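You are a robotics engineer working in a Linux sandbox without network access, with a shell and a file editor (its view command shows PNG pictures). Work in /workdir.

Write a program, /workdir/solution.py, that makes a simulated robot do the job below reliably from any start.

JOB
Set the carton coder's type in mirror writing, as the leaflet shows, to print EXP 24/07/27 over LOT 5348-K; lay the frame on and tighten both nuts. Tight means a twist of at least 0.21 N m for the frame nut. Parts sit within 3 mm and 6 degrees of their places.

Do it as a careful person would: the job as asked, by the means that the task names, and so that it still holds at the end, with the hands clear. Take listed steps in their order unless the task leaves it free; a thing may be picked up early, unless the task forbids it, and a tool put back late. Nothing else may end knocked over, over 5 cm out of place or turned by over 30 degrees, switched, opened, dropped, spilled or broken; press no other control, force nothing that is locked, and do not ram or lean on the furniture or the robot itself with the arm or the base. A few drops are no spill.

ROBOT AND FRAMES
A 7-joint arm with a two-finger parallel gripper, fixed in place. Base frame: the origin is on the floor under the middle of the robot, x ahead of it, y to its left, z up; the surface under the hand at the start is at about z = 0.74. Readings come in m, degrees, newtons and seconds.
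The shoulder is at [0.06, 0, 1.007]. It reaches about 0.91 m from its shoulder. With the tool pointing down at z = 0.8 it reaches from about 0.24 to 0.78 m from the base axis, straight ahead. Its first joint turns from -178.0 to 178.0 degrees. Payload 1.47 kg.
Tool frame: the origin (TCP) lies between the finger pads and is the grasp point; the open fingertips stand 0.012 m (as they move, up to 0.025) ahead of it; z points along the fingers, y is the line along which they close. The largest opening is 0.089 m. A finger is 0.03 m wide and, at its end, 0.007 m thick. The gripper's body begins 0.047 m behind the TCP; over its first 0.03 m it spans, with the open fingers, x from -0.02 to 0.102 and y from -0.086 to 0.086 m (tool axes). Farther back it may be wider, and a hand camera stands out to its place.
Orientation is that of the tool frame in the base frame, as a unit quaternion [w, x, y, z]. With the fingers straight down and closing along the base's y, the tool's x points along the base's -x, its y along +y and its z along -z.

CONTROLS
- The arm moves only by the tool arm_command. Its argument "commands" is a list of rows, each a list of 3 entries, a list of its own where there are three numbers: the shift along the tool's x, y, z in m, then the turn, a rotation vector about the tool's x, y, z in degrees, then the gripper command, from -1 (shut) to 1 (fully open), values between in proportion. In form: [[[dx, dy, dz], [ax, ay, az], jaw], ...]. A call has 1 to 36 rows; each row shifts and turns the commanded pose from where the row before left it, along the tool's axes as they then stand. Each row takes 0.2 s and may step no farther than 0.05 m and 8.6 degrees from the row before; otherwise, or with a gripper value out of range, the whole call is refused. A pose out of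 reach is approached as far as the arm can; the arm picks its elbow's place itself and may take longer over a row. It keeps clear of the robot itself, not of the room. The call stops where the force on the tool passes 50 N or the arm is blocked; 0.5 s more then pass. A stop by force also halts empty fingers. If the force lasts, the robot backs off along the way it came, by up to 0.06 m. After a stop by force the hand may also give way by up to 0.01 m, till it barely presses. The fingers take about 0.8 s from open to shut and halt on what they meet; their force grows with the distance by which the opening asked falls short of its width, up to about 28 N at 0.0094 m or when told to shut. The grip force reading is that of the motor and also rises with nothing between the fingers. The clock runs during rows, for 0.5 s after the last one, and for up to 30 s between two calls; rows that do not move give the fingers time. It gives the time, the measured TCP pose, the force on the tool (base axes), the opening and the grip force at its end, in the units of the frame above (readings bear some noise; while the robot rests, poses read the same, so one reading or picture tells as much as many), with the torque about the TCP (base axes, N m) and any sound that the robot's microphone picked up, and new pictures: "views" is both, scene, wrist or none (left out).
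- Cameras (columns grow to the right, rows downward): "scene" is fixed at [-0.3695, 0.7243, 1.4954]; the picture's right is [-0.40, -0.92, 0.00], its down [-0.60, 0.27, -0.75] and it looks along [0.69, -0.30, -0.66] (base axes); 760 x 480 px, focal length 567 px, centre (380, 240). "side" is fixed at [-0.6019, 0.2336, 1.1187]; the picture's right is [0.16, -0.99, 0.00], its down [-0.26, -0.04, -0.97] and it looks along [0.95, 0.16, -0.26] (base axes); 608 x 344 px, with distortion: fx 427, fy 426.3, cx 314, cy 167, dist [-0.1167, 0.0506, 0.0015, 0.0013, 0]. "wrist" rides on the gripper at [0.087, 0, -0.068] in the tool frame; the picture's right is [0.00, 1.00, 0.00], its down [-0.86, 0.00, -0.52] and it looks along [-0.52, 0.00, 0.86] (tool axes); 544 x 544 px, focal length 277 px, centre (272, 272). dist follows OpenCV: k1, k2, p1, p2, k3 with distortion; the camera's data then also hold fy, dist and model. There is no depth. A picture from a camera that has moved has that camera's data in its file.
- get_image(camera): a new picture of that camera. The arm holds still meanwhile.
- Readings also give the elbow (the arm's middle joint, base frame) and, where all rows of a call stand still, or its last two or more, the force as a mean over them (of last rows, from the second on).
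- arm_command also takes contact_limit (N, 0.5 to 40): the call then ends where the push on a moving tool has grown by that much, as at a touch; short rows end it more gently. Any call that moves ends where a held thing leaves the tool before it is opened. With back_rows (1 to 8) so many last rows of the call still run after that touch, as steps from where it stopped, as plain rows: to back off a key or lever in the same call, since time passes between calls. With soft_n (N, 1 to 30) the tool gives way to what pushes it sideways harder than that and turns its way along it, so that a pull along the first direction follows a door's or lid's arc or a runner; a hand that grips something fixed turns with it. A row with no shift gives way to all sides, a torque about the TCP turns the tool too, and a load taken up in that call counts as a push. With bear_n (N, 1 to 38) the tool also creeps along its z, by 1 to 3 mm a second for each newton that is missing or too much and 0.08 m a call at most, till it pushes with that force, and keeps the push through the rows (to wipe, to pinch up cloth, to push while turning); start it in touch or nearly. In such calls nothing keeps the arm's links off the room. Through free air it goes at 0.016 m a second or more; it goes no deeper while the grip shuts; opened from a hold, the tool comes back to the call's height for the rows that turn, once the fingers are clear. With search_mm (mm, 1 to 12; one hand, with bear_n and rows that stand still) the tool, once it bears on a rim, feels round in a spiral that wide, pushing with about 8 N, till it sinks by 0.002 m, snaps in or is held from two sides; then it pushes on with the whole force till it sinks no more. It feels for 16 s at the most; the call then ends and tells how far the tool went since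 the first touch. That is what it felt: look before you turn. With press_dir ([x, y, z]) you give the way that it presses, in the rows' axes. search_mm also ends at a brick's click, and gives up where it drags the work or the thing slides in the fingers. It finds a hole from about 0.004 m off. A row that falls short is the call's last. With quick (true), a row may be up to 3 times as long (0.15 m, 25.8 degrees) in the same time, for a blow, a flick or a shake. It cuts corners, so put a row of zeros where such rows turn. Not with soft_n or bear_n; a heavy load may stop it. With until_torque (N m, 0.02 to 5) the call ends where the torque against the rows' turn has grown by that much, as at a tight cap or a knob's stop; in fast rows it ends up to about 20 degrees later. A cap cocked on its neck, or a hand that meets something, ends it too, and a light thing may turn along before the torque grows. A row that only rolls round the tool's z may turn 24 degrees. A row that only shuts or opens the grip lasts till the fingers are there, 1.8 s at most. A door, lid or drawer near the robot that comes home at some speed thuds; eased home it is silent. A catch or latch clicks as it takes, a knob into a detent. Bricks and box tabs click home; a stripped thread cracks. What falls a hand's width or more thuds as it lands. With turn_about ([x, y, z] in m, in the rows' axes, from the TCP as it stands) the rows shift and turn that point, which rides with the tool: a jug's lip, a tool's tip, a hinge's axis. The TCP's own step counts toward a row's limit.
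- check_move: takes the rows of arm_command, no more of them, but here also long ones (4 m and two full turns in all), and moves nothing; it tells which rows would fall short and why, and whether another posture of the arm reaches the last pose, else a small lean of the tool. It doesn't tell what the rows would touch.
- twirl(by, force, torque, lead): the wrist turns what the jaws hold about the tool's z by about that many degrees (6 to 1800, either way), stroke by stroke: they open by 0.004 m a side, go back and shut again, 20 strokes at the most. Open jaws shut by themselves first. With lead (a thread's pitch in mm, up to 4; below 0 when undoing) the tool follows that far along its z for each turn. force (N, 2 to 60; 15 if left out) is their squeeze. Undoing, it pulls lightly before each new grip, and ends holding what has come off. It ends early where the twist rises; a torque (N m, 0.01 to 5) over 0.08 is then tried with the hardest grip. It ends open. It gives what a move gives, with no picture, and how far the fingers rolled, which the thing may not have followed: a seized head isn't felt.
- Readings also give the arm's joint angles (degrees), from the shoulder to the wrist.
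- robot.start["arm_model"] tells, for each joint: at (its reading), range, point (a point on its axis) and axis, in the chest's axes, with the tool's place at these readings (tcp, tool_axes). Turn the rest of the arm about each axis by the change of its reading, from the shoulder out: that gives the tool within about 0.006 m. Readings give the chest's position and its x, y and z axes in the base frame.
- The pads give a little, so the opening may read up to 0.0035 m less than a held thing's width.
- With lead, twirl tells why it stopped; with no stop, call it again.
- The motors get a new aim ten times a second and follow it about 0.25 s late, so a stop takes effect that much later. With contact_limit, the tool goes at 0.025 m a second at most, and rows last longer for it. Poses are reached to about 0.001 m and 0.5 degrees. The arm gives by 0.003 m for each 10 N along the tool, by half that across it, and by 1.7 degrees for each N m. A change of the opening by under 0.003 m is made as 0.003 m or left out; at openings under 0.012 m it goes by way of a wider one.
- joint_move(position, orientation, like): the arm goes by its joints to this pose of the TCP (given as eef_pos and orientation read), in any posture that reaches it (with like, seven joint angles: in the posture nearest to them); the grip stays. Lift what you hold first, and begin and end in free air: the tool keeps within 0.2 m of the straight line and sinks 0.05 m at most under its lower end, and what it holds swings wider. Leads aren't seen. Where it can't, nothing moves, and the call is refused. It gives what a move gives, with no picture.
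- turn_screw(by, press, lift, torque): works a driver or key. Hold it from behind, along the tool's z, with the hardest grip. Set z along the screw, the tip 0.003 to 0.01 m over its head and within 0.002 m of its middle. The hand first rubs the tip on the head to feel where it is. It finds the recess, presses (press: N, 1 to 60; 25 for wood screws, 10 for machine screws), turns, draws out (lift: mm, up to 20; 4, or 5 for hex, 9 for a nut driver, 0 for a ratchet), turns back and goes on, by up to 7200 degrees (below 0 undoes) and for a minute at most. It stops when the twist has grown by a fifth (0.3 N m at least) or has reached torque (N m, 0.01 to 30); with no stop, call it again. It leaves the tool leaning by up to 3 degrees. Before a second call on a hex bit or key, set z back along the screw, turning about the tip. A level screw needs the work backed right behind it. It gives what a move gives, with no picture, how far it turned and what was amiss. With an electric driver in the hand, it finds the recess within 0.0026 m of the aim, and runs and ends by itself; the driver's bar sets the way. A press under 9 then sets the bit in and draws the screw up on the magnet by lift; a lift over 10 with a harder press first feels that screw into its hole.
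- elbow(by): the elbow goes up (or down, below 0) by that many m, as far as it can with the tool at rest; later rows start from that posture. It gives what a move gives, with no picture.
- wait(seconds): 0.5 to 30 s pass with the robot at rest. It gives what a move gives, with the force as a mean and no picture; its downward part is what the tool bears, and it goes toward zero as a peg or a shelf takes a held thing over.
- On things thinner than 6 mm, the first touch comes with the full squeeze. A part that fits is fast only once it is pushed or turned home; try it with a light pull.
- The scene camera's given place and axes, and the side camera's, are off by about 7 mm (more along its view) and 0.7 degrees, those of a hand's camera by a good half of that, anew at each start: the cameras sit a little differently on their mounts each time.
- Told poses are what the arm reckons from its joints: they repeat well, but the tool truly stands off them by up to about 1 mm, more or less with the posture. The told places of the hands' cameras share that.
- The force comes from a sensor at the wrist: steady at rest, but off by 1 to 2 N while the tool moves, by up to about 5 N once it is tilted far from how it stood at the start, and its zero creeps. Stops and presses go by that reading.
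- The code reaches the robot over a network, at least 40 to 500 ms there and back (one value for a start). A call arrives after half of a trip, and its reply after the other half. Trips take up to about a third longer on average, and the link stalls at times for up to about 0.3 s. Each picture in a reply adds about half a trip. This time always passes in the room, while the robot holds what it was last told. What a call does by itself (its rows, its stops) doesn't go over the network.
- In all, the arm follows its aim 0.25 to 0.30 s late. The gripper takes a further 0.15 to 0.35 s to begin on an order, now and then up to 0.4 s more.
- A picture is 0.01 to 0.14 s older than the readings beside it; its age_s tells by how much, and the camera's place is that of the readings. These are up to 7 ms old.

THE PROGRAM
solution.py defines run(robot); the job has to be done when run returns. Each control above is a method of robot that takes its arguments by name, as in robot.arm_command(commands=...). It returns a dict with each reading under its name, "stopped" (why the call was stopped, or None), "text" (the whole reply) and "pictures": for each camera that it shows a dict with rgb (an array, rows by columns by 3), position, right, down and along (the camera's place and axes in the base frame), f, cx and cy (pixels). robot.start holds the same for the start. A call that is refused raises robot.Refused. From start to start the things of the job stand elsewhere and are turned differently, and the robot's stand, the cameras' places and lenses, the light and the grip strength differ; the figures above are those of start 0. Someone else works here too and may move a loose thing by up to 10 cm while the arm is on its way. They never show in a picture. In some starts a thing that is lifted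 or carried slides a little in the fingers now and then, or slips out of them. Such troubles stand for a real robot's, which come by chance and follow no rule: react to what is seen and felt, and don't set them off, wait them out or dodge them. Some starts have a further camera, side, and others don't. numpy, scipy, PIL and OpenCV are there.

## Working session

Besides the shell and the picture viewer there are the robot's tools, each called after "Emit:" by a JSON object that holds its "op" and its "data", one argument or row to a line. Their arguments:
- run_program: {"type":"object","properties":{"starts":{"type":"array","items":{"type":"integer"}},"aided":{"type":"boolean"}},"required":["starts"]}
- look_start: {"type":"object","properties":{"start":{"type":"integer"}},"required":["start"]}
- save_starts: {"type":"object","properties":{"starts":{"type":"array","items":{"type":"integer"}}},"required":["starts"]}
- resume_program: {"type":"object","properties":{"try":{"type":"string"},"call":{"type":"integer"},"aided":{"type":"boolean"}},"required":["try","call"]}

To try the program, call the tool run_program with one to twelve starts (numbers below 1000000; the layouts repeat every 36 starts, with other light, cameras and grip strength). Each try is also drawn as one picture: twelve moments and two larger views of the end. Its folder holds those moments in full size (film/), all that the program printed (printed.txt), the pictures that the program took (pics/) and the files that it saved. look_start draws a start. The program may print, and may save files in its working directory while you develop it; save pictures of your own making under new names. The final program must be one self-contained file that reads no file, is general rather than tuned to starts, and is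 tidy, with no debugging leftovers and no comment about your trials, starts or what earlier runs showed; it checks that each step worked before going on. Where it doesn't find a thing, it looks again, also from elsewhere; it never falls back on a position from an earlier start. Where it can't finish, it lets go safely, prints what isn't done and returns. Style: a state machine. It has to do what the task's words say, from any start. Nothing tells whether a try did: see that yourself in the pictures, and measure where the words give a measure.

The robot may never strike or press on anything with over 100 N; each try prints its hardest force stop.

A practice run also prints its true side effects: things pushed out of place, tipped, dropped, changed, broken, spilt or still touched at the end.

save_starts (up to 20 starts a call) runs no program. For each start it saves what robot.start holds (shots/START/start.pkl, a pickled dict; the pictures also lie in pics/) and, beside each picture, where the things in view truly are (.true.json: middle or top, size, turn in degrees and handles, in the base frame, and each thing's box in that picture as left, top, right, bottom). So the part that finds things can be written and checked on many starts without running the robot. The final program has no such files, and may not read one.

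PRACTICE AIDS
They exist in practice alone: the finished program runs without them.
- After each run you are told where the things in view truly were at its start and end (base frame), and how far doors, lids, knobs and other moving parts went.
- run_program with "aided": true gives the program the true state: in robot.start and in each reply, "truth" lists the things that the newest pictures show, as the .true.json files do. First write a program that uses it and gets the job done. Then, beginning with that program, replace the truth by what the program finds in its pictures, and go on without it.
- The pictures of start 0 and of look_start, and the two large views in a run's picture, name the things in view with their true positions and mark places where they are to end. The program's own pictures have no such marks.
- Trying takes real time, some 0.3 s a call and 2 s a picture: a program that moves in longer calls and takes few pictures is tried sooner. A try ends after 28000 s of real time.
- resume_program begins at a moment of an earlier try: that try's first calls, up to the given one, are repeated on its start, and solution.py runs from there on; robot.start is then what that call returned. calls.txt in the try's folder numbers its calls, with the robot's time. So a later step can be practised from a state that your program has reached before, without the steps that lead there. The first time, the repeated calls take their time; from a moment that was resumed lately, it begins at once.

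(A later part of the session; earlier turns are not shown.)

```bash
cd /workdir; cat src/1_base.py src/6_arm.py
```

```text
"""Sets the carton coder's type in mirror writing, lays the frame on and tightens both nuts.

The program is a state machine (class Job). All parts are found in the pictures of the wrist
camera, which is first calibrated on the type holder. Lengths are in m and angles in degrees;
a pose is a 4 x 4 matrix in the base frame.
"""
from copy import copy
from dataclasses import dataclass, replace
from functools import cache, partial
from itertools import islice, product

import cv2
import numpy as np
from scipy.optimize import least_squares
from scipy.spatial.transform import Rotation

# --------------------------------------------------------------------------------------------
# The robot and the parts

BENCH_Z = 0.74
SHOULDER = np.array([0.06, 0.0, 1.007])
ARM_LENGTH = (0.155, 0.622)  # from the shoulder to the wrist, folded and stretched, less a reserve
HAND_LENGTH = 0.247         # from the wrist to the TCP, along the tool ...
HAND_OFFSET = 0.076         # ... and across it
CAMERA_IN_TOOL = np.array([0.087, 0.0, -0.068])
FULL_OPENING = 0.089
FINGER_HALF_WIDTH = 0.015
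MOST_LEAN = 51.0             # beyond this the wrist comes too near to the bench
RELEASE_ROOM = 0.012         # how far the fingers open to let go
HOVER = 0.05                 # how far over a grip the hand stops to look
TRAVEL_Z = 0.85              # the TCP's height between places

# The holder's frame lies in the middle of its top: x along the rows, y towards the EXP row.
HOLDER_HEIGHT = 0.020
HOLDER_HALF = (0.155, 0.052)
POCKET_PITCH = 0.019
POCKET_DEPTH = 0.008
ROW_Y = 0.030
STUD_X = 0.135
STUD_HEIGHT = 0.017

# A block's frame lies in the middle of its face, x along the line of print.
BLOCK_HEIGHT = 0.032
BLOCK_DEPTH = 0.018
GLYPH_HEIGHT = 0.0005
FOOT_DEPTH = 0.026
FOOT_HEIGHT = 0.0077
NARROW, WIDE = 0.0152, 0.034
TRAY_FLOOR = 0.004

FRAME_THICKNESS = 0.006
WINDOW_HALF = (0.0963, 0.010)
HANDLE_HALF = (0.035, 0.0035)
HANDLE_HEIGHT = 0.013
FRAME_HOLE = 0.004

# A nut's frame lies in the middle of its knurled head's top; it stands on a collar.
NUT_RADIUS = 0.0135
NUT_HEIGHT = 0.016
HEAD_HEIGHT = 0.011
COLLAR_RADIUS = 0.0075
NUT_BORE = 0.00325
THREAD_PITCH = 1.0          # mm
TIGHTENING_TWIST = 0.3      # N m; tight means 0.21

# The two lines, each set from right to left, as seen from above.
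LINES = ((ROW_Y, ("EXP", "2", "4", "/", "0", "7", "/", "2", "7")),
         (-ROW_Y, ("LOT", "5", "3", "4", "8", "-", "K", "blank")))

UP = np.array([0.0, 0.0, 1.0])


def block_width(label):
    return WIDE if len(label) > 1 else NARROW


def pockets():
    """(label, x, y) of every pocket, in the order of setting."""
    result = []
    for y, labels in LINES:
        right = 5 * POCKET_PITCH
        for label in labels:
            span = POCKET_PITCH * (2 if block_width(label) == WIDE else 1)
            result.append((label, right - span / 2, y))
            right -= span
    return result


def tip_reach(opening):
    """How far the fingertips stand ahead of the TCP at this opening."""
    return float(np.interp(opening, (0.0, 0.018, 0.027, 0.044, 0.062, 0.075, 0.089),
                           (0.024, 0.0248, 0.0246, 0.0235, 0.0205, 0.0169, 0.012)))


# --------------------------------------------------------------------------------------------
# Geometry

def wrap(angle):
    return (angle + 180.0) % 360.0 - 180.0


def turn(vector):
    """The rotation matrix of a rotation vector."""
    return Rotation.from_rotvec(vector, degrees=True).as_matrix()


def turn_vector(matrix):
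    return Rotation.from_matrix(matrix[:3, :3]).as_rotvec(degrees=True)


def pose_of(position=(0.0, 0.0, 0.0), axes=np.eye(3)):
    pose = np.eye(4)
    pose[:3, :3], pose[:3, 3] = axes, position
    return pose


def level_pose(x, y, z, yaw=0.0):
    return pose_of((x, y, z), turn((0.0, 0.0, yaw)))


def shifted(pose, shift):
    """The pose moved along the base's axes."""
    return pose_of(pose[:3, 3] + shift, pose[:3, :3])


def inverse(pose):
    return pose_of(-pose[:3, :3].T @ pose[:3, 3], pose[:3, :3].T)


def apply(pose, points):
    return np.asarray(points, float) @ pose[:3, :3].T + pose[:3, 3]


def yaw_of(pose):
    return float(np.degrees(np.arctan2(pose[1, 0], pose[0, 0])))


def direction(yaw):
    return np.array([np.cos(np.radians(yaw)), np.sin(np.radians(yaw)), 0.0])


def azimuth(point):
    """The direction in which the shoulder sees a point."""
    return float(np.degrees(np.arctan2(point[1] - SHOULDER[1], point[0] - SHOULDER[0])))


def radius(point):
    return float(np.hypot(point[0] - SHOULDER[0], point[1] - SHOULDER[1]))


def apart(a, b):
    """The level distance between two poses."""
    return float(np.linalg.norm(a[:2, 3] - b[:2, 3]))


def along_ray(eye, point, z):
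    """Where the ray from the eye through the point is at the height z."""
    return eye + (point - eye) * (z - eye[2]) / (point[2] - eye[2])


def tool_axes(heading, lean=0.0):
    """The tool pointing down with its x along the heading, then leaned to point that way."""
    return turn((0.0, 0.0, heading)) @ np.diag([1.0, -1.0, -1.0]) @ turn((0.0, lean, 0.0))


def split_axes(axes):
    """Splits the tool's axes into a heading and the rotation vector that tilts it from plumb."""
    hinge = np.cross(-UP, axes[:3, 2])
    size = np.linalg.norm(hinge)
    tilt = hinge / size * np.degrees(np.arctan2(size, -axes[2, 2])) if size > 1e-9 else np.zeros(3)
    return yaw_of(turn(-tilt) @ axes[:3, :3]), tilt


def within_reach(tool):
    """Whether the arm is long enough for this pose, and neither folded up nor wound up."""
    along = tool[:3, 2]
    wrist = tool[:3, 3] - HAND_LENGTH * along - SHOULDER
    across = np.linalg.norm(wrist - (wrist @ along) * along)
    length = np.hypot(across - HAND_OFFSET, wrist @ along)
    winding = wrap(split_axes(tool)[0] - azimuth(wrist + SHOULDER))
    return ARM_LENGTH[0] < length < ARM_LENGTH[1] and np.hypot(*wrist[:2]) > 0.2 and abs(winding) < 150.0


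def box_corners(low, high):
    return np.array([(x, y, z) for x in (low[0], high[0]) for y in (low[1], high[1])
                     for z in (low[2], high[2])])


# --------------------------------------------------------------------------------------------
# The arm

def jaw_for(opening):
    return float(np.clip(2 * opening / FULL_OPENING - 1, -1.0, 1.0))


class Arm:
    """Moves the tool through poses, and keeps the last reading and the pose last commanded."""

    MAX_ROWS = 36

    def __init__(self, robot):
        self.robot = robot
        self.mount = Mount(robot.start)
        self.jaw = 1.0
        self.tint = None
        self.slipped_at = None      # where a held part left the fingers
        self.note(robot.start, resting=True)

    def note(self, reading, resting=False):
        self.reading = reading
        self.pose = tool_pose(reading)
        if "left the tool" in (reading.get("stopped") or ""):
            self.slipped_at = self.pose
        if resting:
            self.aim = self.pose.copy()

    @property
    def opening(self):
        return self.reading["width"]

    @property
    def holding(self):
        return self.jaw == -1.0 and self.opening > 0.006 and self.slipped_at is None

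    def way(self, start, goal, winding, pace):
        """Poses from start to goal, turning the way that the last joint has room for."""
        (first, first_tilt), (last, last_tilt) = split_axes(start), split_axes(goal)
        swing = wrap(last - first)
        expected = winding + wrap(azimuth(goal[:3, 3]) - azimuth(start[:3, 3])) - swing
        if abs(swing) > 20 and abs(expected) > 180:
            swing += 360 * np.sign(expected)
            expected = wrap(expected)
        shift = goal[:3, 3] - start[:3, 3]
        angle = np.hypot(swing, np.linalg.norm(last_tilt - first_tilt))
        count = int(np.ceil(max(np.linalg.norm(shift) / pace, angle / 7.0, 1.0)))
        keep_off = min(radius(start[:3, 3]), radius(goal[:3, 3]), 0.3)
        poses = []
        for t in np.arange(1, count + 1) / count:
            place = start[:3, 3] + t * shift
            place += direction(azimuth(place)) * max(keep_off - radius(place), 0.0)
            poses.append(pose_of(place, turn(first_tilt + t * (last_tilt - first_tilt)) @ tool_axes(first + t * swing)))
        return poses, expected

    def move(self, *goals, pace=0.036, opening=None, touch=None, rest=0, views=None):
        """Goes through the poses; with touch (N) it stops at a touch. True if it wasn't stopped."""
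        if opening is not None:
            self.jaw = jaw_for(opening)
        poses, winding = [self.aim], self.reading["joint angles"][6]
        for goal in goals:
            leg, winding = self.way(poses[-1], goal, winding, pace)
            poses += leg
        poses += [poses[-1]] * rest
        steps = [inverse(a) @ b for a, b in zip(poses, poses[1:])]
        rows = [[step[:3, 3].tolist(), turn_vector(step).tolist(), self.jaw] for step in steps]
        for first in range(0, len(rows), self.MAX_ROWS):
            last = min(first + self.MAX_ROWS, len(rows))
            options = {"contact_limit": touch} if touch else {}
            if views and last == len(rows):
                options["views"] = views
            self.note(self.robot.arm_command(commands=rows[first:last], **options))
            short = "out of reach" in self.reading["text"]
            if self.reading["stopped"] or short:
                light = touch and not short
                self.aim = self.nearest_on(poses[first:last + 1]) if light else self.pose.copy()
                return False
            self.aim = poses[last]
        return True

    def nearest_on(self, poses):
        """The pose on the way through these poses that lies nearest to the tool."""
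        options = []
        for a, b in zip(poses, poses[1:]):
            leg = b[:3, 3] - a[:3, 3]
            part = np.clip((self.pose[:3, 3] - a[:3, 3]) @ leg / max(leg @ leg, 1e-12), 0.0, 1.0)
            options.append(shifted(a, part * leg) @ pose_of(axes=turn(part * turn_vector(inverse(a) @ b))))
        return min(options, key=lambda pose: np.linalg.norm(pose[:3, 3] - self.pose[:3, 3]))

    def look(self, *goals, **options):
        """Goes through the poses, comes to rest and takes a picture."""
        self.move(*goals, rest=2, views="wrist", **options)
        if "wrist" not in self.reading["pictures"]:
            self.move(rest=2, views="wrist")
        miss = inverse(self.aim) @ self.pose
        if abs(miss[:3, 3]).max() > 0.0009 or abs(turn_vector(miss)).max() > 0.45:
            self.aim = self.aim @ pose_of(0.7 * miss[:3, 3], turn(0.7 * turn_vector(miss)))
        picture = WristPicture(self.reading, self.mount, self.tint)
        self.tint = picture.tint
        return picture

    def route(self, goal, height):
        """The poses that lead to the goal by way of this height."""
        height = max(height, goal[2, 3])
        rise = [shifted(self.aim, UP * (height - self.aim[2, 3]))] if self.aim[2, 3] < height - 0.005 else []
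        over = [shifted(goal, UP * (height - goal[2, 3]))] if goal[2, 3] < height - 0.005 else []
        return rise + over + [goal]

    def raise_by(self, rise, **options):
        return self.move(shifted(self.aim, UP * rise), **options)

    def settle(self, goal, point=(0.0, 0.0, 0.0)):
        """Corrects by the readings where a point of the tool is; the arm follows its aim only to a millimetre."""
        for tolerance in (0.0004, 0.0005, 0.0006, 0.0007):
            miss = apply(goal, point) - apply(self.pose, point)
            if np.linalg.norm(miss[:2]) < tolerance:
                break
            self.move(shifted(self.aim, 0.8 * miss * (1.0, 1.0, 0.0)), rest=1)

    def set_opening(self, opening):
        """Opens or shuts the fingers and waits for them."""
        self.move(opening=opening, rest=1)
        self.slipped_at = None

    def feel_in(self, force):
        """Presses down and feels round in a spiral until the part in hand sinks into its place."""
        self.note(self.robot.arm_command(commands=[[[0.0] * 3, [0.0] * 3, self.jaw]] * 5, bear_n=force, search_mm=3,
                                         press_dir=(-UP @ self.pose[:3, :3]).tolist()), resting=True)

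    def screw(self):
        """Screws on what the fingers are round, for up to a minute. True if it stood fast against the full twist."""
        self.note(self.robot.twirl(by=1800, force=15, torque=TIGHTENING_TWIST, lead=THREAD_PITCH), resting=True)
        self.jaw = jaw_for(self.opening)
        return "torque asked for" in (self.reading["stopped"] or "") and abs(self.reading["fingers rolled"]) < 8

    def jump(self, goal, like=None):
        """Goes by the joints to a pose in free air, in the posture given or else in an upright one."""
        bearing = azimuth(goal[:3, 3])
        x, y, z, w = Rotation.from_matrix(goal[:3, :3]).as_quat()
        like = like or [bearing, 10.0, 0.0, 100.0, 0.0, 70.0, wrap(bearing - split_axes(goal)[0])]
        try:
            self.note(self.robot.joint_move(position=goal[:3, 3].tolist(), like=[float(angle) for angle in like],
                                            orientation=[float(v) for v in (w, x, y, z)]), resting=True)
        except self.robot.Refused:
            log("NOTE refused", like)
            self.move(goal)
        else:
            self.aim = self.aim if self.reading["stopped"] else goal.copy()

    def pose_at(self, angles):
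        """The tool's pose at these joint angles."""
        model, pose = self.robot.start["arm_model"], np.eye(4)
        for angle, at, point, axis in zip(angles, model["at"], model["point"], model["axis"]):
            hinge = pose_of(np.add(point, self.robot.start["chest position"]))
            pose = pose @ hinge @ pose_of(axes=turn(np.multiply(axis, angle - at))) @ inverse(hinge)
        return pose @ tool_pose(self.robot.start)

    def unwind(self):
        """Where the joints have drifted far from the upright posture, goes back to it with the wrist straight."""
        _, _, upper_roll, _, lower_roll, bend, spin = self.reading["joint angles"]
        if abs(upper_roll) < 75 and abs(lower_roll) < 100 and bend > 0:
            return
        self.raise_by(max(TRAVEL_Z + 2 * HOVER - self.aim[2, 3], 0.0))
        bearing = azimuth(self.pose[:3, 3])
        for angles in ([np.clip(bearing - upper_roll, -170, 170), 0, upper_roll, 105, lower_roll, 0, spin],
                       [bearing, 0, 0, 105, 0, 0, 0], [bearing, 0, 0, 115, 0, 65, 0]):
            self.jump(self.pose_at(angles), angles)
            log("NOTE unwind", self.reading["joint angles"], self.reading["clock"])
```

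```bash
cd /workdir; cat src/8_job.py
```

```text
# --------------------------------------------------------------------------------------------
# The job

# Places to look from, in the holder's frame; the first round covers the trays and the bench's front.
FIRST_ROUND = ((-0.24, -0.15), (-0.44, -0.10), (-0.42, 0.08), (-0.27, 0.06), (0.0, 0.12), (0.27, 0.06),
               (0.44, 0.05), (0.42, -0.12), (0.21, -0.15), (0.0, -0.14))
STATIONS = tuple((x, y) for x in np.arange(-0.5, 0.51, 0.125) for y in (-0.16, -0.02, 0.12))
MOST_TRIES = 16


class GiveUp(Exception):
    """The job can't be finished."""


@dataclass
class Step:
    label: str
    seat: np.ndarray    # where the part is to end, in the holder's frame
    tries: int = 0
    misses: int = 0     # grips that came to nothing; the next try takes another


@dataclass(frozen=True)
class Entry:
    """How a part goes into its seat."""
    free: float         # the height at which it is still clear of everything
    push: float         # N
    home: float         # the height below which it is in


BLOCK_ENTRY = Entry(POCKET_DEPTH + 0.003, 10.0, 0.0017)
ENTRIES = {"frame": Entry(0.028, 5.0, 0.0025), "nut": Entry(0.015, 3.0, 0.008)}


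def job_steps():
    blocks = [Step(label, pose_of((x, y, BLOCK_HEIGHT - POCKET_DEPTH))) for label, x, y in pockets()]
    nuts = [Step("nut", pose_of((x, 0.0, FRAME_THICKNESS + NUT_HEIGHT))) for x in (STUD_X, -STUD_X)]
    return blocks + [Step("frame", pose_of(UP * FRAME_THICKNESS))] + nuts


def viewpoint(point, height=0.25):
    """A pose of the tool that has the camera at this height over a point of the bench."""
    reach, heading = radius(point), azimuth(point)
    axes = tool_axes(heading, np.interp(reach, (0.35, 0.6), (0.0, 28.0)))
    eye = SHOULDER + direction(heading) * np.clip(reach + np.interp(reach, (0.35, 0.6), (0.04, 0.0)), 0.36, 0.8)
    eye[2] = BENCH_Z + height
    return pose_of(eye - axes @ CAMERA_IN_TOOL, axes)


class Job:
    """The state machine: each state does its work and returns the next state."""

    def __init__(self, robot):
        self.robot = robot
        self.arm = Arm(robot)
        self.steps = job_steps()
        self.bench = None
        self.part = None        # the part in hand or about to be taken
        self.grip = None
        self.taken_from = None
        self.lost_at = None

    def run(self):
        state = self.find_holder
        try:
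            while state:
                state = state()
        except GiveUp as reason:
            self.give_up(reason)

    @property
    def step(self):
        return self.steps[0]

    # ---- getting to know the bench

    def find_holder(self):
        """Spots the holder in the first pictures, or else by looking round, and looks at it from above."""
        start, arm = self.robot.start, self.arm
        pictures = [WristPicture(start, arm.mount) if name == "wrist" else Picture(shot)
                    for name, shot in start["pictures"].items()]
        hints = sorted((spot_holder(p, (0.2, 0.1), 0.9, 0.006) for p in pictures), key=lambda hint: -hint[1])
        places = [pose[:3, 3] for pose, score in hints if score > 0.3]
        places += [SHOULDER + 0.5 * direction(bearing) for bearing in (60, 25, -10, -45, -80, 95)]
        for place in places:
            arm.jump(viewpoint(place, 0.33))
            pose, score = spot_holder(arm.look(), place, 0.3, 0.003)
            if score > 0.3:
                self.bench = Bench(pose)
                if self.calibrate():
                    return self.survey
        raise GiveUp("the holder wasn't found")

    def calibrate(self):
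        """Fits the holder's pose and the camera's mount to views from three sides."""
        arm, holder = self.arm, self.bench.holder
        if abs(wrap(yaw_of(holder) + 90 - azimuth(holder[:3, 3]))) > 90:
            holder = holder @ level_pose(0, 0, 0, 180)
        pictures = [arm.look(holder @ pose_of((x, y, z), tool_axes(heading))) for x, y, z, heading in (
            (-0.05, 0.0, 0.12, 0.0), (0.0, -0.02, 0.13, 90.0), (-0.02, 0.0, 0.10, 180.0), (0.09, 0.0, 0.10, 180.0))]
        rough = fit_edges([p.painted(holder_blue) for p in pictures], holder_outline, holder,
                          (10, 10, 0, 0, 0, 3), (30.0, 16.0, 8.0, 4.0), arm.mount)
        fit = fit_edges(pictures, holder_edges, right_way_round(rough.pose, pictures),
                        (10, 10, 0, 0.2, 0.2, 3), (3.0, 2.0, 1.5), arm.mount)
        self.bench = Bench(level_pose(*fit.pose[:3, 3], yaw_of(fit.pose)))
        log("cal", fit.share, fit.count, fit.pose, inverse(arm.mount.told) @ arm.mount.pose)
        if fit.share < 0.75:
            arm.mount.pose = arm.mount.told.copy()
        return fit.share >= 0.75

    def follow_holder(self):
        """Finds the holder anew when it isn't where it was."""
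        arm, old = self.arm, self.bench.holder
        rough, _ = spot_holder(self.look_over(old[:3, 3], 0.33), old[:3, 3], 0.3, 0.003)
        rough = max((rough, rough @ level_pose(0, 0, 0, 180)), key=lambda pose: pose[:3, 0] @ old[:3, 0])
        pictures = [arm.look(rough @ pose_of((x, 0.0, 0.12), tool_axes(180.0))) for x in (-0.02, 0.09)]
        rough = fit_edges([p.painted(holder_blue) for p in pictures], holder_outline, rough,
                          (10, 10, 0, 0, 0, 3), (16.0, 8.0, 4.0)).pose
        fit = fit_edges(pictures, self.bench.holder_edges, rough, (3, 3, 0, 0, 0, 1), (3.0, 2.0, 1.5))
        log("NOTE follow", fit.share, inverse(old) @ fit.pose)
        if fit.share < 0.5:
            raise GiveUp("the holder was lost from view")
        self.bench.move_holder(fit.pose)

    def look_over(self, point, height=0.25):
        return self.arm.look(*self.arm.route(viewpoint(point, height), TRAVEL_Z))

    def survey(self):
        for x, y in FIRST_ROUND:
            self.bench.note(self.look_over(apply(self.bench.holder, (x, y, 0.0))))
        return self.choose

    def candidates(self):
        return [part for part in self.bench.loose if part.label == self.step.label]

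    def choose(self):
        """Picks the part for the next step: one that has fallen, or else the nearest."""
        if not self.steps:
            return self.inspect
        if not self.candidates():
            return self.search
        self.part = min(self.candidates(), key=lambda part: (part.upright, apart(part.pose, self.bench.holder)))
        return self.approach

    def lose(self, where=None):
        """Forgets the place of the present part, which has gone missing near a pose or has left the hand."""
        where = next(pose for pose in (where, self.arm.slipped_at, self.arm.pose) if pose is not None)
        log("LOST", where)
        self.bench.loose = [part for part in self.bench.loose if part is not self.part]
        self.part, self.grip, self.lost_at = None, None, where[:3, 3]
        return self.search

    def search(self):
        """Looks for the missing parts of the present kind, standing or fallen, first around where one was lost."""
        bench, label = self.bench, self.step.label
        wanted = sum(step.label == label for step in self.steps)
        origin = bench.holder[:3, 3] if self.lost_at is None else self.lost_at
        stations = sorted((apply(bench.holder, (x, y, 0.0)) for x, y in STATIONS),
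                          key=lambda point: np.linalg.norm(point - origin))
        for point in [origin] + stations:
            picture = self.look_over(point)
            snap(self, "search", picture)
            seat = bench.holder @ self.step.seat
            if label != "nut" and picture.favours(seat) > 0.3 and sits_in(picture, label, seat):
                return self.finish_step(seat)
            bench.note(picture)
            if len(self.candidates()) < wanted and label != "frame":
                spots = spot_fallen(bench.unknown_in(picture), label, bench.floor)
                bench.loose += islice(filter(None, map(self.examine, spots[:2])), 1)
            if len(self.candidates()) >= wanted:
                break
        if not self.candidates():
            raise GiveUp(f"the part '{label}' wasn't found")
        return self.choose

    def examine(self, point):
        """Looks from three sides at what may be a fallen part; gives that part or None."""
        above, aside = viewpoint(point, 0.2), 0.08 * direction(azimuth(point) + 90)
        pictures = []
        for shift in (0 * aside, aside, -aside):
            pictures.append(self.bench.unknown_in(self.arm.look(*self.arm.route(shifted(above, shift), TRAVEL_Z))))
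            snap(self, "examine", pictures[-1])
        floor = self.bench.floor(pictures[0], point)
        floors = [floor]
        if floor > BENCH_Z + 0.015:
            floors += [floor - POCKET_DEPTH, self.bench.holder[2, 3] + BLOCK_HEIGHT - POCKET_DEPTH]
        return find_fallen(pictures, self.step.label, point, floors)

    # ---- taking a part

    def refit(self, picture, part):
        """The part as this close picture shows it, or None."""
        if part.label == "frame":
            return fit_frame(picture, part.pose)
        if not part.upright:
            fit = fit_fallen([self.bench.unknown_in(picture, but=part)], part.label, part.pose, (0.5, 0.5, 0.5, 1, 1, 1))
            log("refit", fit.share, fit.count)
            return replace(part, pose=fit.pose) if fit.share > 0.5 else part
        if part.label == "nut":
            nuts = find_nuts(picture, lambda *_: part.pose[2, 3] - NUT_HEIGHT, part.pose[:3, 3])
            return min(nuts, key=lambda nut: apart(nut.pose, part.pose), default=None)
        return fit_block(picture, part.pose, block_width(part.label), yaw_of(part.pose))

    def approach(self):
        """Goes over the part and makes sure of its place and its kind."""
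        arm, part, step = self.arm, self.part, self.step
        step.tries += 1
        if step.tries > MOST_TRIES:
            raise GiveUp(f"the part '{step.label}' couldn't be put in place")
        grips = self.bench.grips_for(part)
        if not grips:
            raise GiveUp(f"there is no way to take hold of the part '{part.label}'")
        self.grip = grips[step.misses % len(grips)]
        picture = arm.look(*arm.route(shifted(part.pose @ self.grip.hold, UP * HOVER), TRAVEL_Z),
                           opening=self.grip.opening)
        seen = self.refit(picture, part)
        log("approach", part, seen, self.grip, len(grips))
        if seen is None or seen.label != part.label:
            snap(self, "missed", picture)
            step.misses += step.tries > 2
            return self.lose(part.pose)
        change = inverse(part.pose) @ seen.pose
        part.pose, part.trust = seen.pose, seen.trust
        if np.linalg.norm(change[:3, 3]) > 0.005 or abs(yaw_of(change)) > 6 and part.label != "nut":
            return self.approach
        return self.take

    def take(self):
        """Lowers the open hand round the part, shuts it and lifts."""
        arm, part, grip = self.arm, self.part, self.grip
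        tool = part.pose @ grip.hold
        if arm.move(shifted(tool, UP * 0.035)) and arm.move(tool, pace=0.005, touch=6.0, rest=1):
            arm.set_opening(0.0)
        log("shut", arm.opening, grip.width, inverse(tool) @ arm.pose)
        if not arm.holding or abs(arm.opening - grip.width) > 0.0035:
            log("NOTE miss", arm.reading["stopped"], arm.opening)
            arm.set_opening(grip.opening)
            arm.raise_by(HOVER)
            self.step.misses += 1
            return self.lose(part.pose)
        held = inverse(arm.pose) @ part.pose
        held[1, 3] = 0.0
        self.grip = replace(grip, hold=inverse(held), width=arm.opening)
        self.bench.loose.remove(part)
        self.taken_from = part.pose
        if arm.raise_by(0.02, pace=0.01):
            arm.raise_by(TRAVEL_Z - arm.aim[2, 3])
        if not arm.holding:
            return self.lose()
        return self.deliver if grip.direct else self.stand_aside

    def carry(self, place):
        """Brings the part in hand over a place, and takes a picture."""
        tool = place @ self.grip.hold
        return self.arm.look(*self.arm.route(shifted(tool, UP * (TRAVEL_Z - tool[2, 3])), TRAVEL_Z))

    def sits_in_hand(self, picture):
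        """Measures how the part has slid in the fingers. False if it can't be made out."""
        expected = picture.tool @ inverse(self.grip.hold)
        fit = fit_held(picture, self.part.label, expected)
        log("held", fit.share, inverse(expected) @ fit.pose)
        snap(self, "hover", picture)
        self.part.pose = expected
        if fit.share < {"nut": 0.3, "frame": 0.65}.get(self.part.label, 0.45):
            return False
        if self.part.label == "frame" or expected[2, 3] - fit.pose[2, 3] > 0.0012:
            self.part.pose = fit.pose
            self.grip.hold = inverse(fit.pose) @ picture.tool
        return True

    def height_over(self, place):
        return (self.arm.pose @ inverse(self.grip.hold))[2, 3] - place[2, 3]

    def lower(self, place, free, touch):
        """Lowers the part in hand towards a place until it touches; it is lined up at the height 'free' above."""
        arm, tool = self.arm, place @ self.grip.hold
        foot = apply(inverse(self.grip.hold), -UP * part_height(self.part.label))
        if arm.move(shifted(tool, UP * free), pace=0.005, touch=6.0, rest=1):
            arm.settle(shifted(tool, UP * free), foot)
            arm.raise_by(tool[2, 3] - arm.pose[2, 3] - touch * 0.0003 - 0.002, pace=0.002, touch=touch)
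        log("lowered", self.height_over(place), bool(arm.reading["stopped"]), (apply(inverse(place) @ arm.pose, foot) * 1e3).round(1))

    def release(self):
        """Opens the hand, rises and takes a picture."""
        self.arm.set_opening(min(self.grip.width + RELEASE_ROOM, FULL_OPENING))
        return self.arm.look(shifted(self.arm.aim, UP * HOVER))

    def put_down(self, place):
        """Puts the part in hand down on a free place. False if it left the hand on the way."""
        self.carry(place)
        if self.arm.holding:
            self.lower(place, 0.008, 4.0)
        if not self.arm.holding:
            return False
        snap(self, "down", self.release())
        return True

    def free_place(self):
        """A place for the part in hand: upright if that can be, else on its side."""
        if self.part.label == "frame":
            return self.taken_from
        place = self.bench.standing_place(self.part.label, self.grip)
        return self.bench.lying_place(self.part.label, self.grip) if place is None else place

    def stand_aside(self):
        """Puts the part in hand down where a better grip can take it."""
        place = self.free_place()
        log("place", place, self.grip)
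        if place is None:
            raise GiveUp("there is no free place to put a part on")
        if not self.put_down(place):
            return self.lose()
        self.part.pose = place
        if not self.part.upright:
            return self.lose(place)
        self.bench.loose.append(self.part)
        return self.approach

    # ---- putting parts in their places

    def holder_in(self, picture):
        """The holder's pose as a close picture with a block in hand shows it, or None."""
        model = partial(self.bench.holder_edges, held=self.part)
        fit = fit_edges([picture], model, self.bench.holder, (1, 1, 0.5, 0.05, 0.05, 0.2), (3.0, 2.0, 1.5))
        log("holder", fit.share, fit.count, inverse(self.bench.holder) @ fit.pose)
        if fit.share < 0.45:
            return None
        return fit.pose if fit.count > 60 else self.bench.holder

    def seat_on(self, holder):
        """The present step's seat; a part that is alike in several ways is turned to suit the hand."""
        seat = holder @ self.step.seat
        heading = split_axes(self.grip.hold)[0]
        if self.step.label == "nut":
            return seat @ level_pose(0, 0, 0, azimuth(seat[:3, 3]) - yaw_of(seat) - heading)
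        return seat @ level_pose(0, 0, 0, 180 if self.step.label in SYMMETRIC and abs(heading) < 90 else 0)

    def deliver(self):
        """Carries the part to its seat and lowers it in, feeling for the way where it catches."""
        arm, label = self.arm, self.step.label
        entry = ENTRIES.get(label, BLOCK_ENTRY)
        for _ in range(2):
            picture = self.carry(self.seat_on(self.bench.holder))
            if not arm.holding:
                return self.lose()
            if not self.sits_in_hand(picture):
                break
            holder = self.bench.holder if label in ENTRIES else self.holder_in(picture)
            if holder is None:
                self.follow_holder()
                continue
            seat = self.seat_on(holder)
            self.lower(seat, entry.free, entry.push)
            if arm.holding and self.height_over(seat) > entry.home:
                arm.feel_in(max(entry.push, 8.0))
                log("felt", self.height_over(seat), inverse(seat @ self.grip.hold) @ arm.pose)
            if not arm.holding:
                return self.lose()
            if self.height_over(seat) < entry.home + 0.0015:
                self.part.pose = seat
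                return self.tighten if label == "nut" else self.let_go
        return self.stand_aside

    def let_go(self):
        """Lets go of a block or of the frame, and checks that it sits in its seat."""
        picture = self.release()
        snap(self, "after", picture)
        if not sits_in(picture, self.step.label, self.part.pose):
            return self.lose(self.part.pose)
        return self.finish_step(self.part.pose)

    def tighten(self):
        """Runs the nut down its stud until, with a fresh grip, it stands fast against the full twist."""
        for _ in range(7):
            if self.arm.screw():
                log("tight", self.height_over(self.part.pose))
                if self.height_over(self.part.pose) > 0.003:
                    raise GiveUp("a nut binds before it is down")
                snap(self, "after", self.release())
                return self.finish_step(self.part.pose)
        raise GiveUp("a nut doesn't come tight")

    def finish_step(self, seat):
        self.bench.fitted.append(Part(self.steps.pop(0).label, seat, 1.0))
        self.part = self.grip = self.lost_at = None
        return self.choose

    # ---- ending

    def inspect(self):
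        """Reads the finished work from above, and leaves the hand high over it."""
        doubts = self.bench.fitted
        for x in (0.0, 0.07, -0.07):
            picture = self.look_over(apply(self.bench.holder, (x, 0.0, 0.0)))
            snap(self, "inspect", picture)
            doubts = [part for part in doubts if not sits_in(picture, part.label, part.pose)]
            if not doubts:
                print("Done: the type is set, the frame is on and both nuts are tight.")
                return
        print("All steps were made, but these parts weren't seen in place:", ", ".join(p.label for p in doubts))

    def give_up(self, reason):
        """Puts down what the hand holds, lifts it clear and tells what isn't done."""
        arm = self.arm
        if arm.holding:
            place = self.free_place()
            self.put_down(self.taken_from if place is None else place)
        arm.raise_by(max(TRAVEL_Z - arm.aim[2, 3], 0.0) + HOVER)
        print(f"Not finished: {reason}. Not in place:", ", ".join(step.label for step in self.steps))


def run(robot):
    Job(robot).run()
```

```bash
cd /workdir; cat src/7_bench.py src/5_tumbled.py
```

```text
# --------------------------------------------------------------------------------------------
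# What is known of the bench, and how to take hold of a part

def part_boxes(label):
    """Boxes that enclose a part, in its own frame."""
    if label == "nut":
        long, short = 0.92 * NUT_RADIUS, 0.55 * NUT_RADIUS
        return [((-x, -y, -NUT_HEIGHT), (x, y, 0.0)) for x, y in ((long, short), (short, long))]
    if label == "frame":
        return [((-HOLDER_HALF[0], -HOLDER_HALF[1], -FRAME_THICKNESS), (*HOLDER_HALF, 0.0)),
                ((-HANDLE_HALF[0], -HANDLE_HALF[1], 0.0), (*HANDLE_HALF, HANDLE_HEIGHT))]
    if label == "holder":
        return [((-0.162, -0.060, -HOLDER_HEIGHT), (0.162, 0.060, 0.0))] + [
            ((x - 0.003, -0.003, 0.0), (x + 0.003, 0.003, STUD_HEIGHT)) for x in (-STUD_X, STUD_X)]
    return block_boxes(block_width(label))


def part_height(label):
    return -np.min(part_boxes(label), axis=(0, 1))[2]


@cache
def part_points(label):
    """Points that fill a part, some 4 mm apart."""
    return np.vstack([np.stack(np.meshgrid(*(np.linspace(a, b, int(np.ceil((b - a) / 0.004)) + 1)
                                             for a, b in zip(low, high))), axis=-1).reshape(-1, 3)
                      for low, high in part_boxes(label)])


def hand_boxes(opening):
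    """Boxes round the fingertips, their links and the hand's body; the room between the fingers is inside."""
    half, tip = opening / 2, tip_reach(opening)
    return (((-0.015, -half - 0.009, tip - 0.022), (0.015, half + 0.009, tip)),
            ((-0.017, -half - 0.018, tip - 0.045), (0.017, half + 0.018, tip - 0.022)),
            ((-0.022, -half - 0.034, -0.05), (0.022, half + 0.034, tip - 0.045)),
            ((-0.03, -0.086, -0.15), (0.11, 0.086, -0.047)))


def clearance(tool, opening, points):
    """How far the open hand keeps from the points."""
    local = apply(inverse(tool), points)
    return min(np.linalg.norm(np.maximum(np.maximum(low - local, local - high), 0.0), axis=1).min(initial=1.0)
               for low, high in hand_boxes(opening))


def keeps_off(tool, opening, floor):
    """Whether the fingers stay over the floor, and the hand's body and the wrist over the bench."""
    fingers, *_, body = (apply(tool, box_corners(*box))[:, 2].min() for box in hand_boxes(opening))
    return fingers > floor + 0.0008 and body > BENCH_Z + 0.006 and -tool[2, 2] > np.cos(np.radians(MOST_LEAN))


@dataclass
class Grip:
    hold: np.ndarray    # the tool's pose in the part's frame
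    opening: float      # on the way in
    width: float        # of the part between the fingers
    direct: bool        # whether the part can go to its place in this grip


def grip_at(tip, heading, lean, opening, width, direct):
    """The grip that has the middle of the fingertips at a point of the part."""
    axes = tool_axes(heading, lean)
    return Grip(pose_of(np.asarray(tip) - tip_reach(width) * axes[:, 2], axes), opening, width, direct)


@cache
def block_grips(width):
    """Plumb grips that leave room for the neighbour on the right come first."""
    offset = -0.006 if width == NARROW else 0.0
    grips = [grip_at((offset, 0.0, -depth), heading, 0.0, opening, BLOCK_DEPTH, True)
             for heading in (180.0, 0.0) for depth, opening in ((0.0168, 0.038), (0.011, 0.030))]
    for lean in (0.0, 12.0, -12.0, 24.0, -24.0, 34.0, -34.0, 44.0):
        slope = np.sin(np.radians(lean))
        for depth, room in ((0.0168, 0.018), (0.011, 0.011)):
            for heading in (90.0, -90.0, 180.0, 0.0):
                across = BLOCK_DEPTH if heading % 180 == 0 else width
                tip = 0.01 * slope * direction(heading) - UP * min(depth, 0.0225 - FINGER_HALF_WIDTH * abs(slope))
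                grips.append(grip_at(tip, heading, lean, across + room, across, False))
    return grips


def nut_grips(bearing):
    grips = []
    for lean, depth in ((0.0, 0.013), (0.0, 0.008), (12.0, 0.013), (-12.0, 0.013), (24.0, 0.013),
                        (-24.0, 0.013), (34.0, 0.013)):
        slope = np.sin(np.radians(lean))
        for heading in bearing + np.array(sorted(range(-140, 141, 20), key=abs)):
            tip = 0.014 * slope * direction(heading) - UP * (depth - FINGER_HALF_WIDTH * abs(slope))
            grips.append(grip_at(tip, heading, lean, 0.042, 2 * NUT_RADIUS, lean == 0.0))
    return grips


def frame_grips():
    """The handle is taken by its ends, where the fingers fit between the two rows of type."""
    grips = []
    for lean in (0.0, 10.0, 20.0, 28.0):
        slope = np.sin(np.radians(lean))
        tip = (0.0, 0.012 * slope, 0.002 + FINGER_HALF_WIDTH * slope)
        grips.append(grip_at(tip, 90.0, lean, 0.086, 2 * HANDLE_HALF[0], True))
    return grips


def upright_grips(part):
    if part.label == "nut":
        return nut_grips(azimuth(part.pose[:3, 3]) - yaw_of(part.pose))
    return frame_grips() if part.label == "frame" else block_grips(block_width(part.label))


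@cache
def turning_grips(label):
    """Grips from all round a fallen block or nut, those halfway between its top and its side first."""
    height = part_height(label)
    length, depth = (2 * NUT_RADIUS,) * 2 if label == "nut" else (block_width(label), BLOCK_DEPTH)
    leans = (60, 70, 50, 90) if label == "nut" else (45, 52, 38, 60, 30, 90, 75, 105, 15, 0, 135, 142, 128, 150, 180)
    grips = []
    for lean, sense, heading in product(leans, (1, -1), (0.0, 180.0) if label == "nut" else (0.0, 180.0, 90.0, -90.0)):
        along, across = (length, depth) if heading % 180 == 0 else (depth, length)
        sine, cosine = np.sin(np.radians(lean)), abs(np.cos(np.radians(lean)))
        deepest = height - (0.002 if label == "nut" else 0.005)
        if label != "nut" and heading % 180 == 0:
            if lean > 90:
                continue
            overhang = max(2 * FINGER_HALF_WIDTH * cosine - along + 0.003, 0.0)
            deepest = min(deepest, height - FOOT_HEIGHT - 0.002 + overhang * sine / max(cosine, 0.1))
        drop = deepest - FINGER_HALF_WIDTH * sine if lean <= 90 else 0.004 + FINGER_HALF_WIDTH * sine
        side = min(along / 2 - 0.0025, 0.012) - FINGER_HALF_WIDTH * cosine
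        grips.append(grip_at(sense * side * direction(heading) - UP * drop, heading, sense * lean,
                             across + 0.014, across, False))
    return grips


def release_tilts(label, grip):
    """Tilts about the fingers' line from which a part that is let go drops back onto its foot."""
    hinge = grip.hold[:3, 1]
    half = NUT_RADIUS if label == "nut" else block_width(label) / 2 if abs(hinge[1]) > 0.7 else FOOT_DEPTH / 2
    limit = np.degrees(np.arctan2(half, part_height(label) / 2)) - 14
    return [sense * angle * hinge for angle in (5, 10, 18, 26, 34) if angle < limit for sense in (1, -1)]


def is_gone(picture, part):
    """Whether a good view of a part's place shows something else there."""
    if part.label == "frame" or picture.favours(part.pose) < 0.25:
        return False
    points = apply(part.pose, part_points(part.label))
    looks = 1 - picture.mask(green) if part.label == "nut" else picture.mask(cream)
    return picture.shows(points).all() and picture.sample(looks, picture.project(points)[None]).mean() < 0.3


class Bench:
    """The holder, the loose parts where they were last seen, and where the bench is bare."""

    def __init__(self, holder):
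        self.holder = holder
        self.loose = []
        self.fitted = []
        self.cells = apply(holder, grid((0.66, 0.36), 0.003) - UP * HOLDER_HEIGHT)
        self.bare = np.zeros(self.cells.shape[:2], bool)

    @property
    def deck(self):
        """The pose of the holder's top or, once it is on, of the frame's."""
        return next((part.pose for part in self.fitted if part.label == "frame"), self.holder)

    def floor(self, picture, point):
        """The height of what a part at this point stands on."""
        for plate in [self.deck] + [part.pose for part in self.loose if part.label == "frame"]:
            if (abs(apply(inverse(plate), point)[:2]) < HOLDER_HALF).all():
                return plate[2, 3]
        foot = along_ray(picture.camera[:3, 3], point, BENCH_Z + 0.015) * (1.0, 1.0, 0.0) + UP * BENCH_Z
        ring = picture.project(Edges.circle(foot, 0.024).points)[None]
        in_tray = picture.sample(picture.mask(green), ring).mean() < 0.25 \
            and np.percentile(picture.sample(picture.bright, ring), 25) < 0.7
        return BENCH_Z + TRAY_FLOOR * in_tray

    def note(self, picture):
        """Takes in all that a picture shows."""
        self.bare |= picture.sample(picture.mask(green) * picture.clear, picture.project(self.cells)) > 0.9
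        self.loose = [part for part in self.loose if not is_gone(picture, part)]
        seen = find_blocks(picture, self.floor, yaw_of(self.holder)) + find_nuts(picture, self.floor)
        if self.deck is self.holder:
            seen.append(find_frame(picture, yaw_of(self.holder)))
        for part in filter(None, seen):
            if any(apart(part.pose, other.pose) < 0.014 and other.label != "frame" for other in self.fitted):
                continue
            same = [other for other in self.loose if (other.label == "frame") == (part.label == "frame")
                    and (part.label == "frame" or apart(part.pose, other.pose) < 0.014)]
            if all(part.trust > other.trust or apart(part.pose, other.pose) > 0.014 for other in same):
                self.loose = [other for other in self.loose if other not in same] + [part]

    def unknown_in(self, picture, but=None):
        """The picture with the known blocks and nuts left out."""
        return picture.without([apply(part.pose, solid + 0.0012 * np.sign(solid - solid.mean(axis=0)))
                                for part in self.fitted + self.loose if part.label != "frame" and part is not but
                                for solid in part_solids(part.label)])

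    def holder_edges(self, pose, picture, held=None):
        """The holder's edges that neither the set blocks nor a block in hand cover."""
        edges, eye = holder_edges(pose, picture), picture.camera[:3, 3]
        change = pose @ inverse(self.holder)
        covered = np.zeros(len(edges.points), bool)
        for part in self.fitted + ([held] if held else []):
            to_part = inverse(part.pose if part is held else change @ part.pose)
            grown = np.add(part_boxes(part.label), np.array([[-0.002], [0.002]]))
            covered |= hidden(apply(to_part @ pose, edges.points), apply(to_part, eye), grown)
        return edges.select(~covered)

    def move_holder(self, holder):
        change = holder @ inverse(self.holder)
        for part in self.fitted:
            part.pose = change @ part.pose
        self.holder = holder

    # ---- planning grips and places

    def obstacles(self, part):
        """Points of all that stands near a part."""
        things = [Part("holder", self.holder, 1.0)] + self.fitted + [p for p in self.loose if p is not part]
        points = np.vstack([apply(thing.pose, part_points(thing.label)) for thing in things])
        if underside(part) < BENCH_Z + 0.002:
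            clutter = self.cells[~self.bare] + UP * 0.010
            own, boxes = apply(inverse(part.pose), clutter), part_boxes(part.label)
            beyond = (own < np.min(boxes, axis=(0, 1)) - 0.009) | (own > np.max(boxes, axis=(0, 1)) + 0.009)
            points = np.vstack([points, clutter[beyond.any(axis=1)]])
        return points[np.linalg.norm(points[:, :2] - part.pose[:2, 3], axis=1) < 0.18]

    def rooms(self, part, grips):
        """Yields each of the grips that the arm can reach, with the room that the hand then has."""
        points, floor = None, underside(part)
        for grip in grips:
            tool = part.pose @ grip.hold
            if keeps_off(tool, grip.width, floor) and within_reach(tool) and within_reach(shifted(tool, UP * HOVER)):
                points = self.obstacles(part) if points is None else points
                yield grip, clearance(tool, grip.opening, points)

    def allows(self, part, grips, room=0.0015):
        return any(found > room for _, found in self.rooms(part, grips))

    def grips_for(self, part):
        """The grips that are worth trying on a part, the best first."""
        if part.upright or part.label == "frame":
            options = list(self.rooms(part, upright_grips(part)))
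            roomy = [grip for grip, room in options if room > 0.0035]
            return roomy or [grip for grip, room in sorted(options, key=lambda option: -option[1]) if room > 0]
        grips = [grip for grip, room in self.rooms(part, turning_grips(part.label)) if room > 0.0015]
        return [grip for grip in grips if self.standing_place(part.label, grip) is not None] \
            or list(islice((grip for grip in grips if self.lying_place(part.label, grip) is not None), 2))

    def spots(self):
        """Free places to put a part down on: the ends of the holder, and the most open places of the bench."""
        spots = [self.deck @ level_pose(x, y, 0.0) for y in (-0.033, 0.033) for x in (-0.119, 0.119)]
        room = cv2.distanceTransform(np.uint8(self.bare), cv2.DIST_L2, 5) * 0.003
        room[abs(np.linalg.norm(self.cells[..., :2] - SHOULDER[:2], axis=-1) - 0.46) > 0.16] = 0.0
        for _ in range(4):
            middle = self.cells[np.unravel_index(room.argmax(), room.shape)]
            if room.max() > 0.035:
                spots.append(level_pose(*middle, yaw_of(self.holder)))
            room[np.linalg.norm(self.cells - middle, axis=-1) < 0.06] = 0.0
        taken = np.vstack([apply(part.pose, part_points(part.label)) for part in self.loose] + [SHOULDER])
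        return [spot for spot in spots if np.linalg.norm(taken - spot[:3, 3], axis=1).min() > 0.028]

    def places(self, label, grip, tilts):
        """Yields the spots, with their yaws, and the poses in which a part in this grip can be put down on them."""
        lies = [resting(label, tilt) for tilt in tilts]
        lies = [lie for lie in lies if -(lie @ grip.hold)[2, 2] > np.cos(np.radians(MOST_LEAN))]
        for lie, spot, yaw in product(lies, self.spots() if lies else (), (0, 180, 90, -90, 45, -45, 135, -135)):
            turned = spot @ level_pose(0, 0, 0, yaw)
            if self.allows(Part(label, turned @ lie, 0.0), [replace(grip, opening=grip.width + RELEASE_ROOM)]):
                yield turned, turned @ lie

    def standing_place(self, label, grip):
        """Where a part in this grip can be stood up, so that a plumb hand can take it from there."""
        for spot, place in self.places(label, grip, [np.zeros(3)] + release_tilts(label, grip)):
            stood = Part(label, shifted(spot, UP * part_height(label)), 0.0)
            if self.allows(stood, [other for other in upright_grips(stood) if other.direct], 0.0035):
                return place
        return None

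    def lying_place(self, label, grip):
        """Where a part in this grip can be laid, so that another grip can stand it up."""
        righting = [other for other in turning_grips(label) if self.standing_place(label, other) is not None]
        tilts = [sense * np.array(tilt) for tilt in lying_tilts(label) for sense in (1, -1)]
        tilts += [tilt * (1 + 12 * sense / np.linalg.norm(tilt)) for tilt in tilts for sense in (1, -1)]
        return next((place for _, place in self.places(label, grip, tilts)
                     if self.allows(Part(label, place, 0.0), righting)), None)


# --------------------------------------------------------------------------------------------
# Blocks and nuts that have fallen

def part_solids(label):
    """The convex sets of points that make up a part, in its own frame."""
    if label == "nut":
        return [np.vstack([Edges.circle(-UP * z, size, count=24).points for z in (0.0, height)])
                for size, height in ((NUT_RADIUS, HEAD_HEIGHT), (COLLAR_RADIUS, NUT_HEIGHT))]
    return [box_corners(low, high) for low, high in part_boxes(label)]


def middle_of(label):
    return part_solids(label)[0].mean(axis=0)


def underside(part):
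    """The height of a part's lowest point."""
    return apply(part.pose, np.vstack(part_solids(part.label)))[:, 2].min()


@cache
def attitudes(label):
    """Poses, some 15 degrees apart, for all the ways in which a part can lie with its middle at the origin."""
    poses = []
    for tilt in range(0, 181, 15):
        count = max(round(24 * np.sin(np.radians(tilt))), 1)
        for yaw, spin in product(np.arange(count) * 360 / count, [0] if label == "nut" else range(0, 180, 15)):
            axes = turn((0.0, 0.0, yaw)) @ turn((0.0, tilt, 0.0)) @ turn((0.0, 0.0, spin))
            poses.append(pose_of(-axes @ middle_of(label), axes))
    return poses


def dark_grey(picture):
    return cv2.medianBlur(np.uint8((picture.bright < 0.55) & ~green(picture) & (picture.blue - picture.red < 0.12)), 3)


def creamy(picture):
    """The blocks' colour, with half a vote for white, which may be steel as well."""
    return picture.mask(cream) * np.interp(picture.red - picture.blue, (0.06, 0.12), (0.45, 1.0))


def fallen_mask(picture, label):
    return picture.mask(dark_grey if label == "nut" else creamy)


def spot_fallen(picture, label, floor):
    """The points where the picture may show such a part fallen over, the likeliest first."""
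    mask, spots = fallen_mask(picture, label), []
    for point in picture.blobs(mask, BENCH_Z + 0.02, 0.008, 0.032):
        point = along_ray(picture.camera[:3, 3], point, floor(picture, point) + 0.01)
        poses = [shifted(pose, point) for pose in attitudes(label)[::1 if label == "nut" else 7]]
        pose, score = best_of(match_shapes(picture, mask, part_solids(label), poses, 0.012))
        log("spot", pose, score)
        if score > 0.45:
            spots.append((apply(pose, middle_of(label)), score))
    return [point for point, _ in sorted(spots, key=lambda spot: -spot[1])]


def meeting_point(eyes, points):
    """The point nearest to all the rays from these eyes through these points."""
    rays = [(point - eye) / np.linalg.norm(point - eye) for eye, point in zip(eyes, points)]
    across = [np.eye(3) - np.outer(ray, ray) for ray in rays]
    return np.linalg.solve(sum(across), sum(matrix @ eye for matrix, eye in zip(across, eyes)))


def fit_fallen(pictures, label, pose, freedom, reaches=(6.0, 3.0, 2.0, 1.5)):
    model = nut_wire if label == "nut" else partial(block_edges, block_width(label))
    return fit_edges(pictures, model, pose, (*freedom[:5], freedom[5] * (label != "nut")), reaches)


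def find_fallen(pictures, label, point):
    """The part near the point, in whatever pose several views agree on, or None."""
    middle, eyes = middle_of(label), [picture.camera[:3, 3] for picture in pictures]
    poses = [shifted(pose, point) for pose in attitudes(label)]
    views = [match_shapes(picture, fallen_mask(picture, label), part_solids(label), poses, 0.014) for picture in pictures]
    starts = []
    for matches in sorted(zip(*views), key=lambda matches: -sum(score for _, score in matches))[:30]:
        centre = meeting_point(eyes, [apply(pose, middle) for pose, _ in matches])
        starts.append(shifted(matches[0][0], centre - apply(matches[0][0], middle)))
    rough = [fit_fallen(pictures, label, pose, (3, 3, 3, 8, 8, 8), (5.0, 2.5)) for pose in starts]
    fits = [fit_fallen(pictures, label, fit.pose, (3, 3, 3, 8, 8, 8), (3.0, 2.0, 1.5))
            for fit in sorted(rough, key=lambda fit: -fit.share)[:4]]
    fit = max(fits, key=lambda fit: fit.share)
    log("fallen", fit.pose, fit.share, fit.count, int(np.argmax([f.share for f in rough])))
    return Part(label, fit.pose, 0.0) if fit.share > 0.62 and fit.count > 60 else None


def resting(label, tilt):
    """The pose of a part that is tilted by this rotation vector and touches the floor at the origin."""
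    pose = pose_of(axes=turn(tilt))
    x, y, _ = apply(pose, middle_of(label))
    return shifted(pose, (-x, -y, -underside(Part(label, pose, 0.0))))


def lying_tilts(label):
    """The ways in which a part can lie on its side."""
    flank = 90 + np.degrees(np.arctan2((FOOT_DEPTH - BLOCK_DEPTH) / 2, BLOCK_HEIGHT - FOOT_HEIGHT))
    return [(0.0, 90.0, 0.0)] if label == "nut" else [(0.0, 90.0, 0.0), (flank, 0.0, 0.0)]
```

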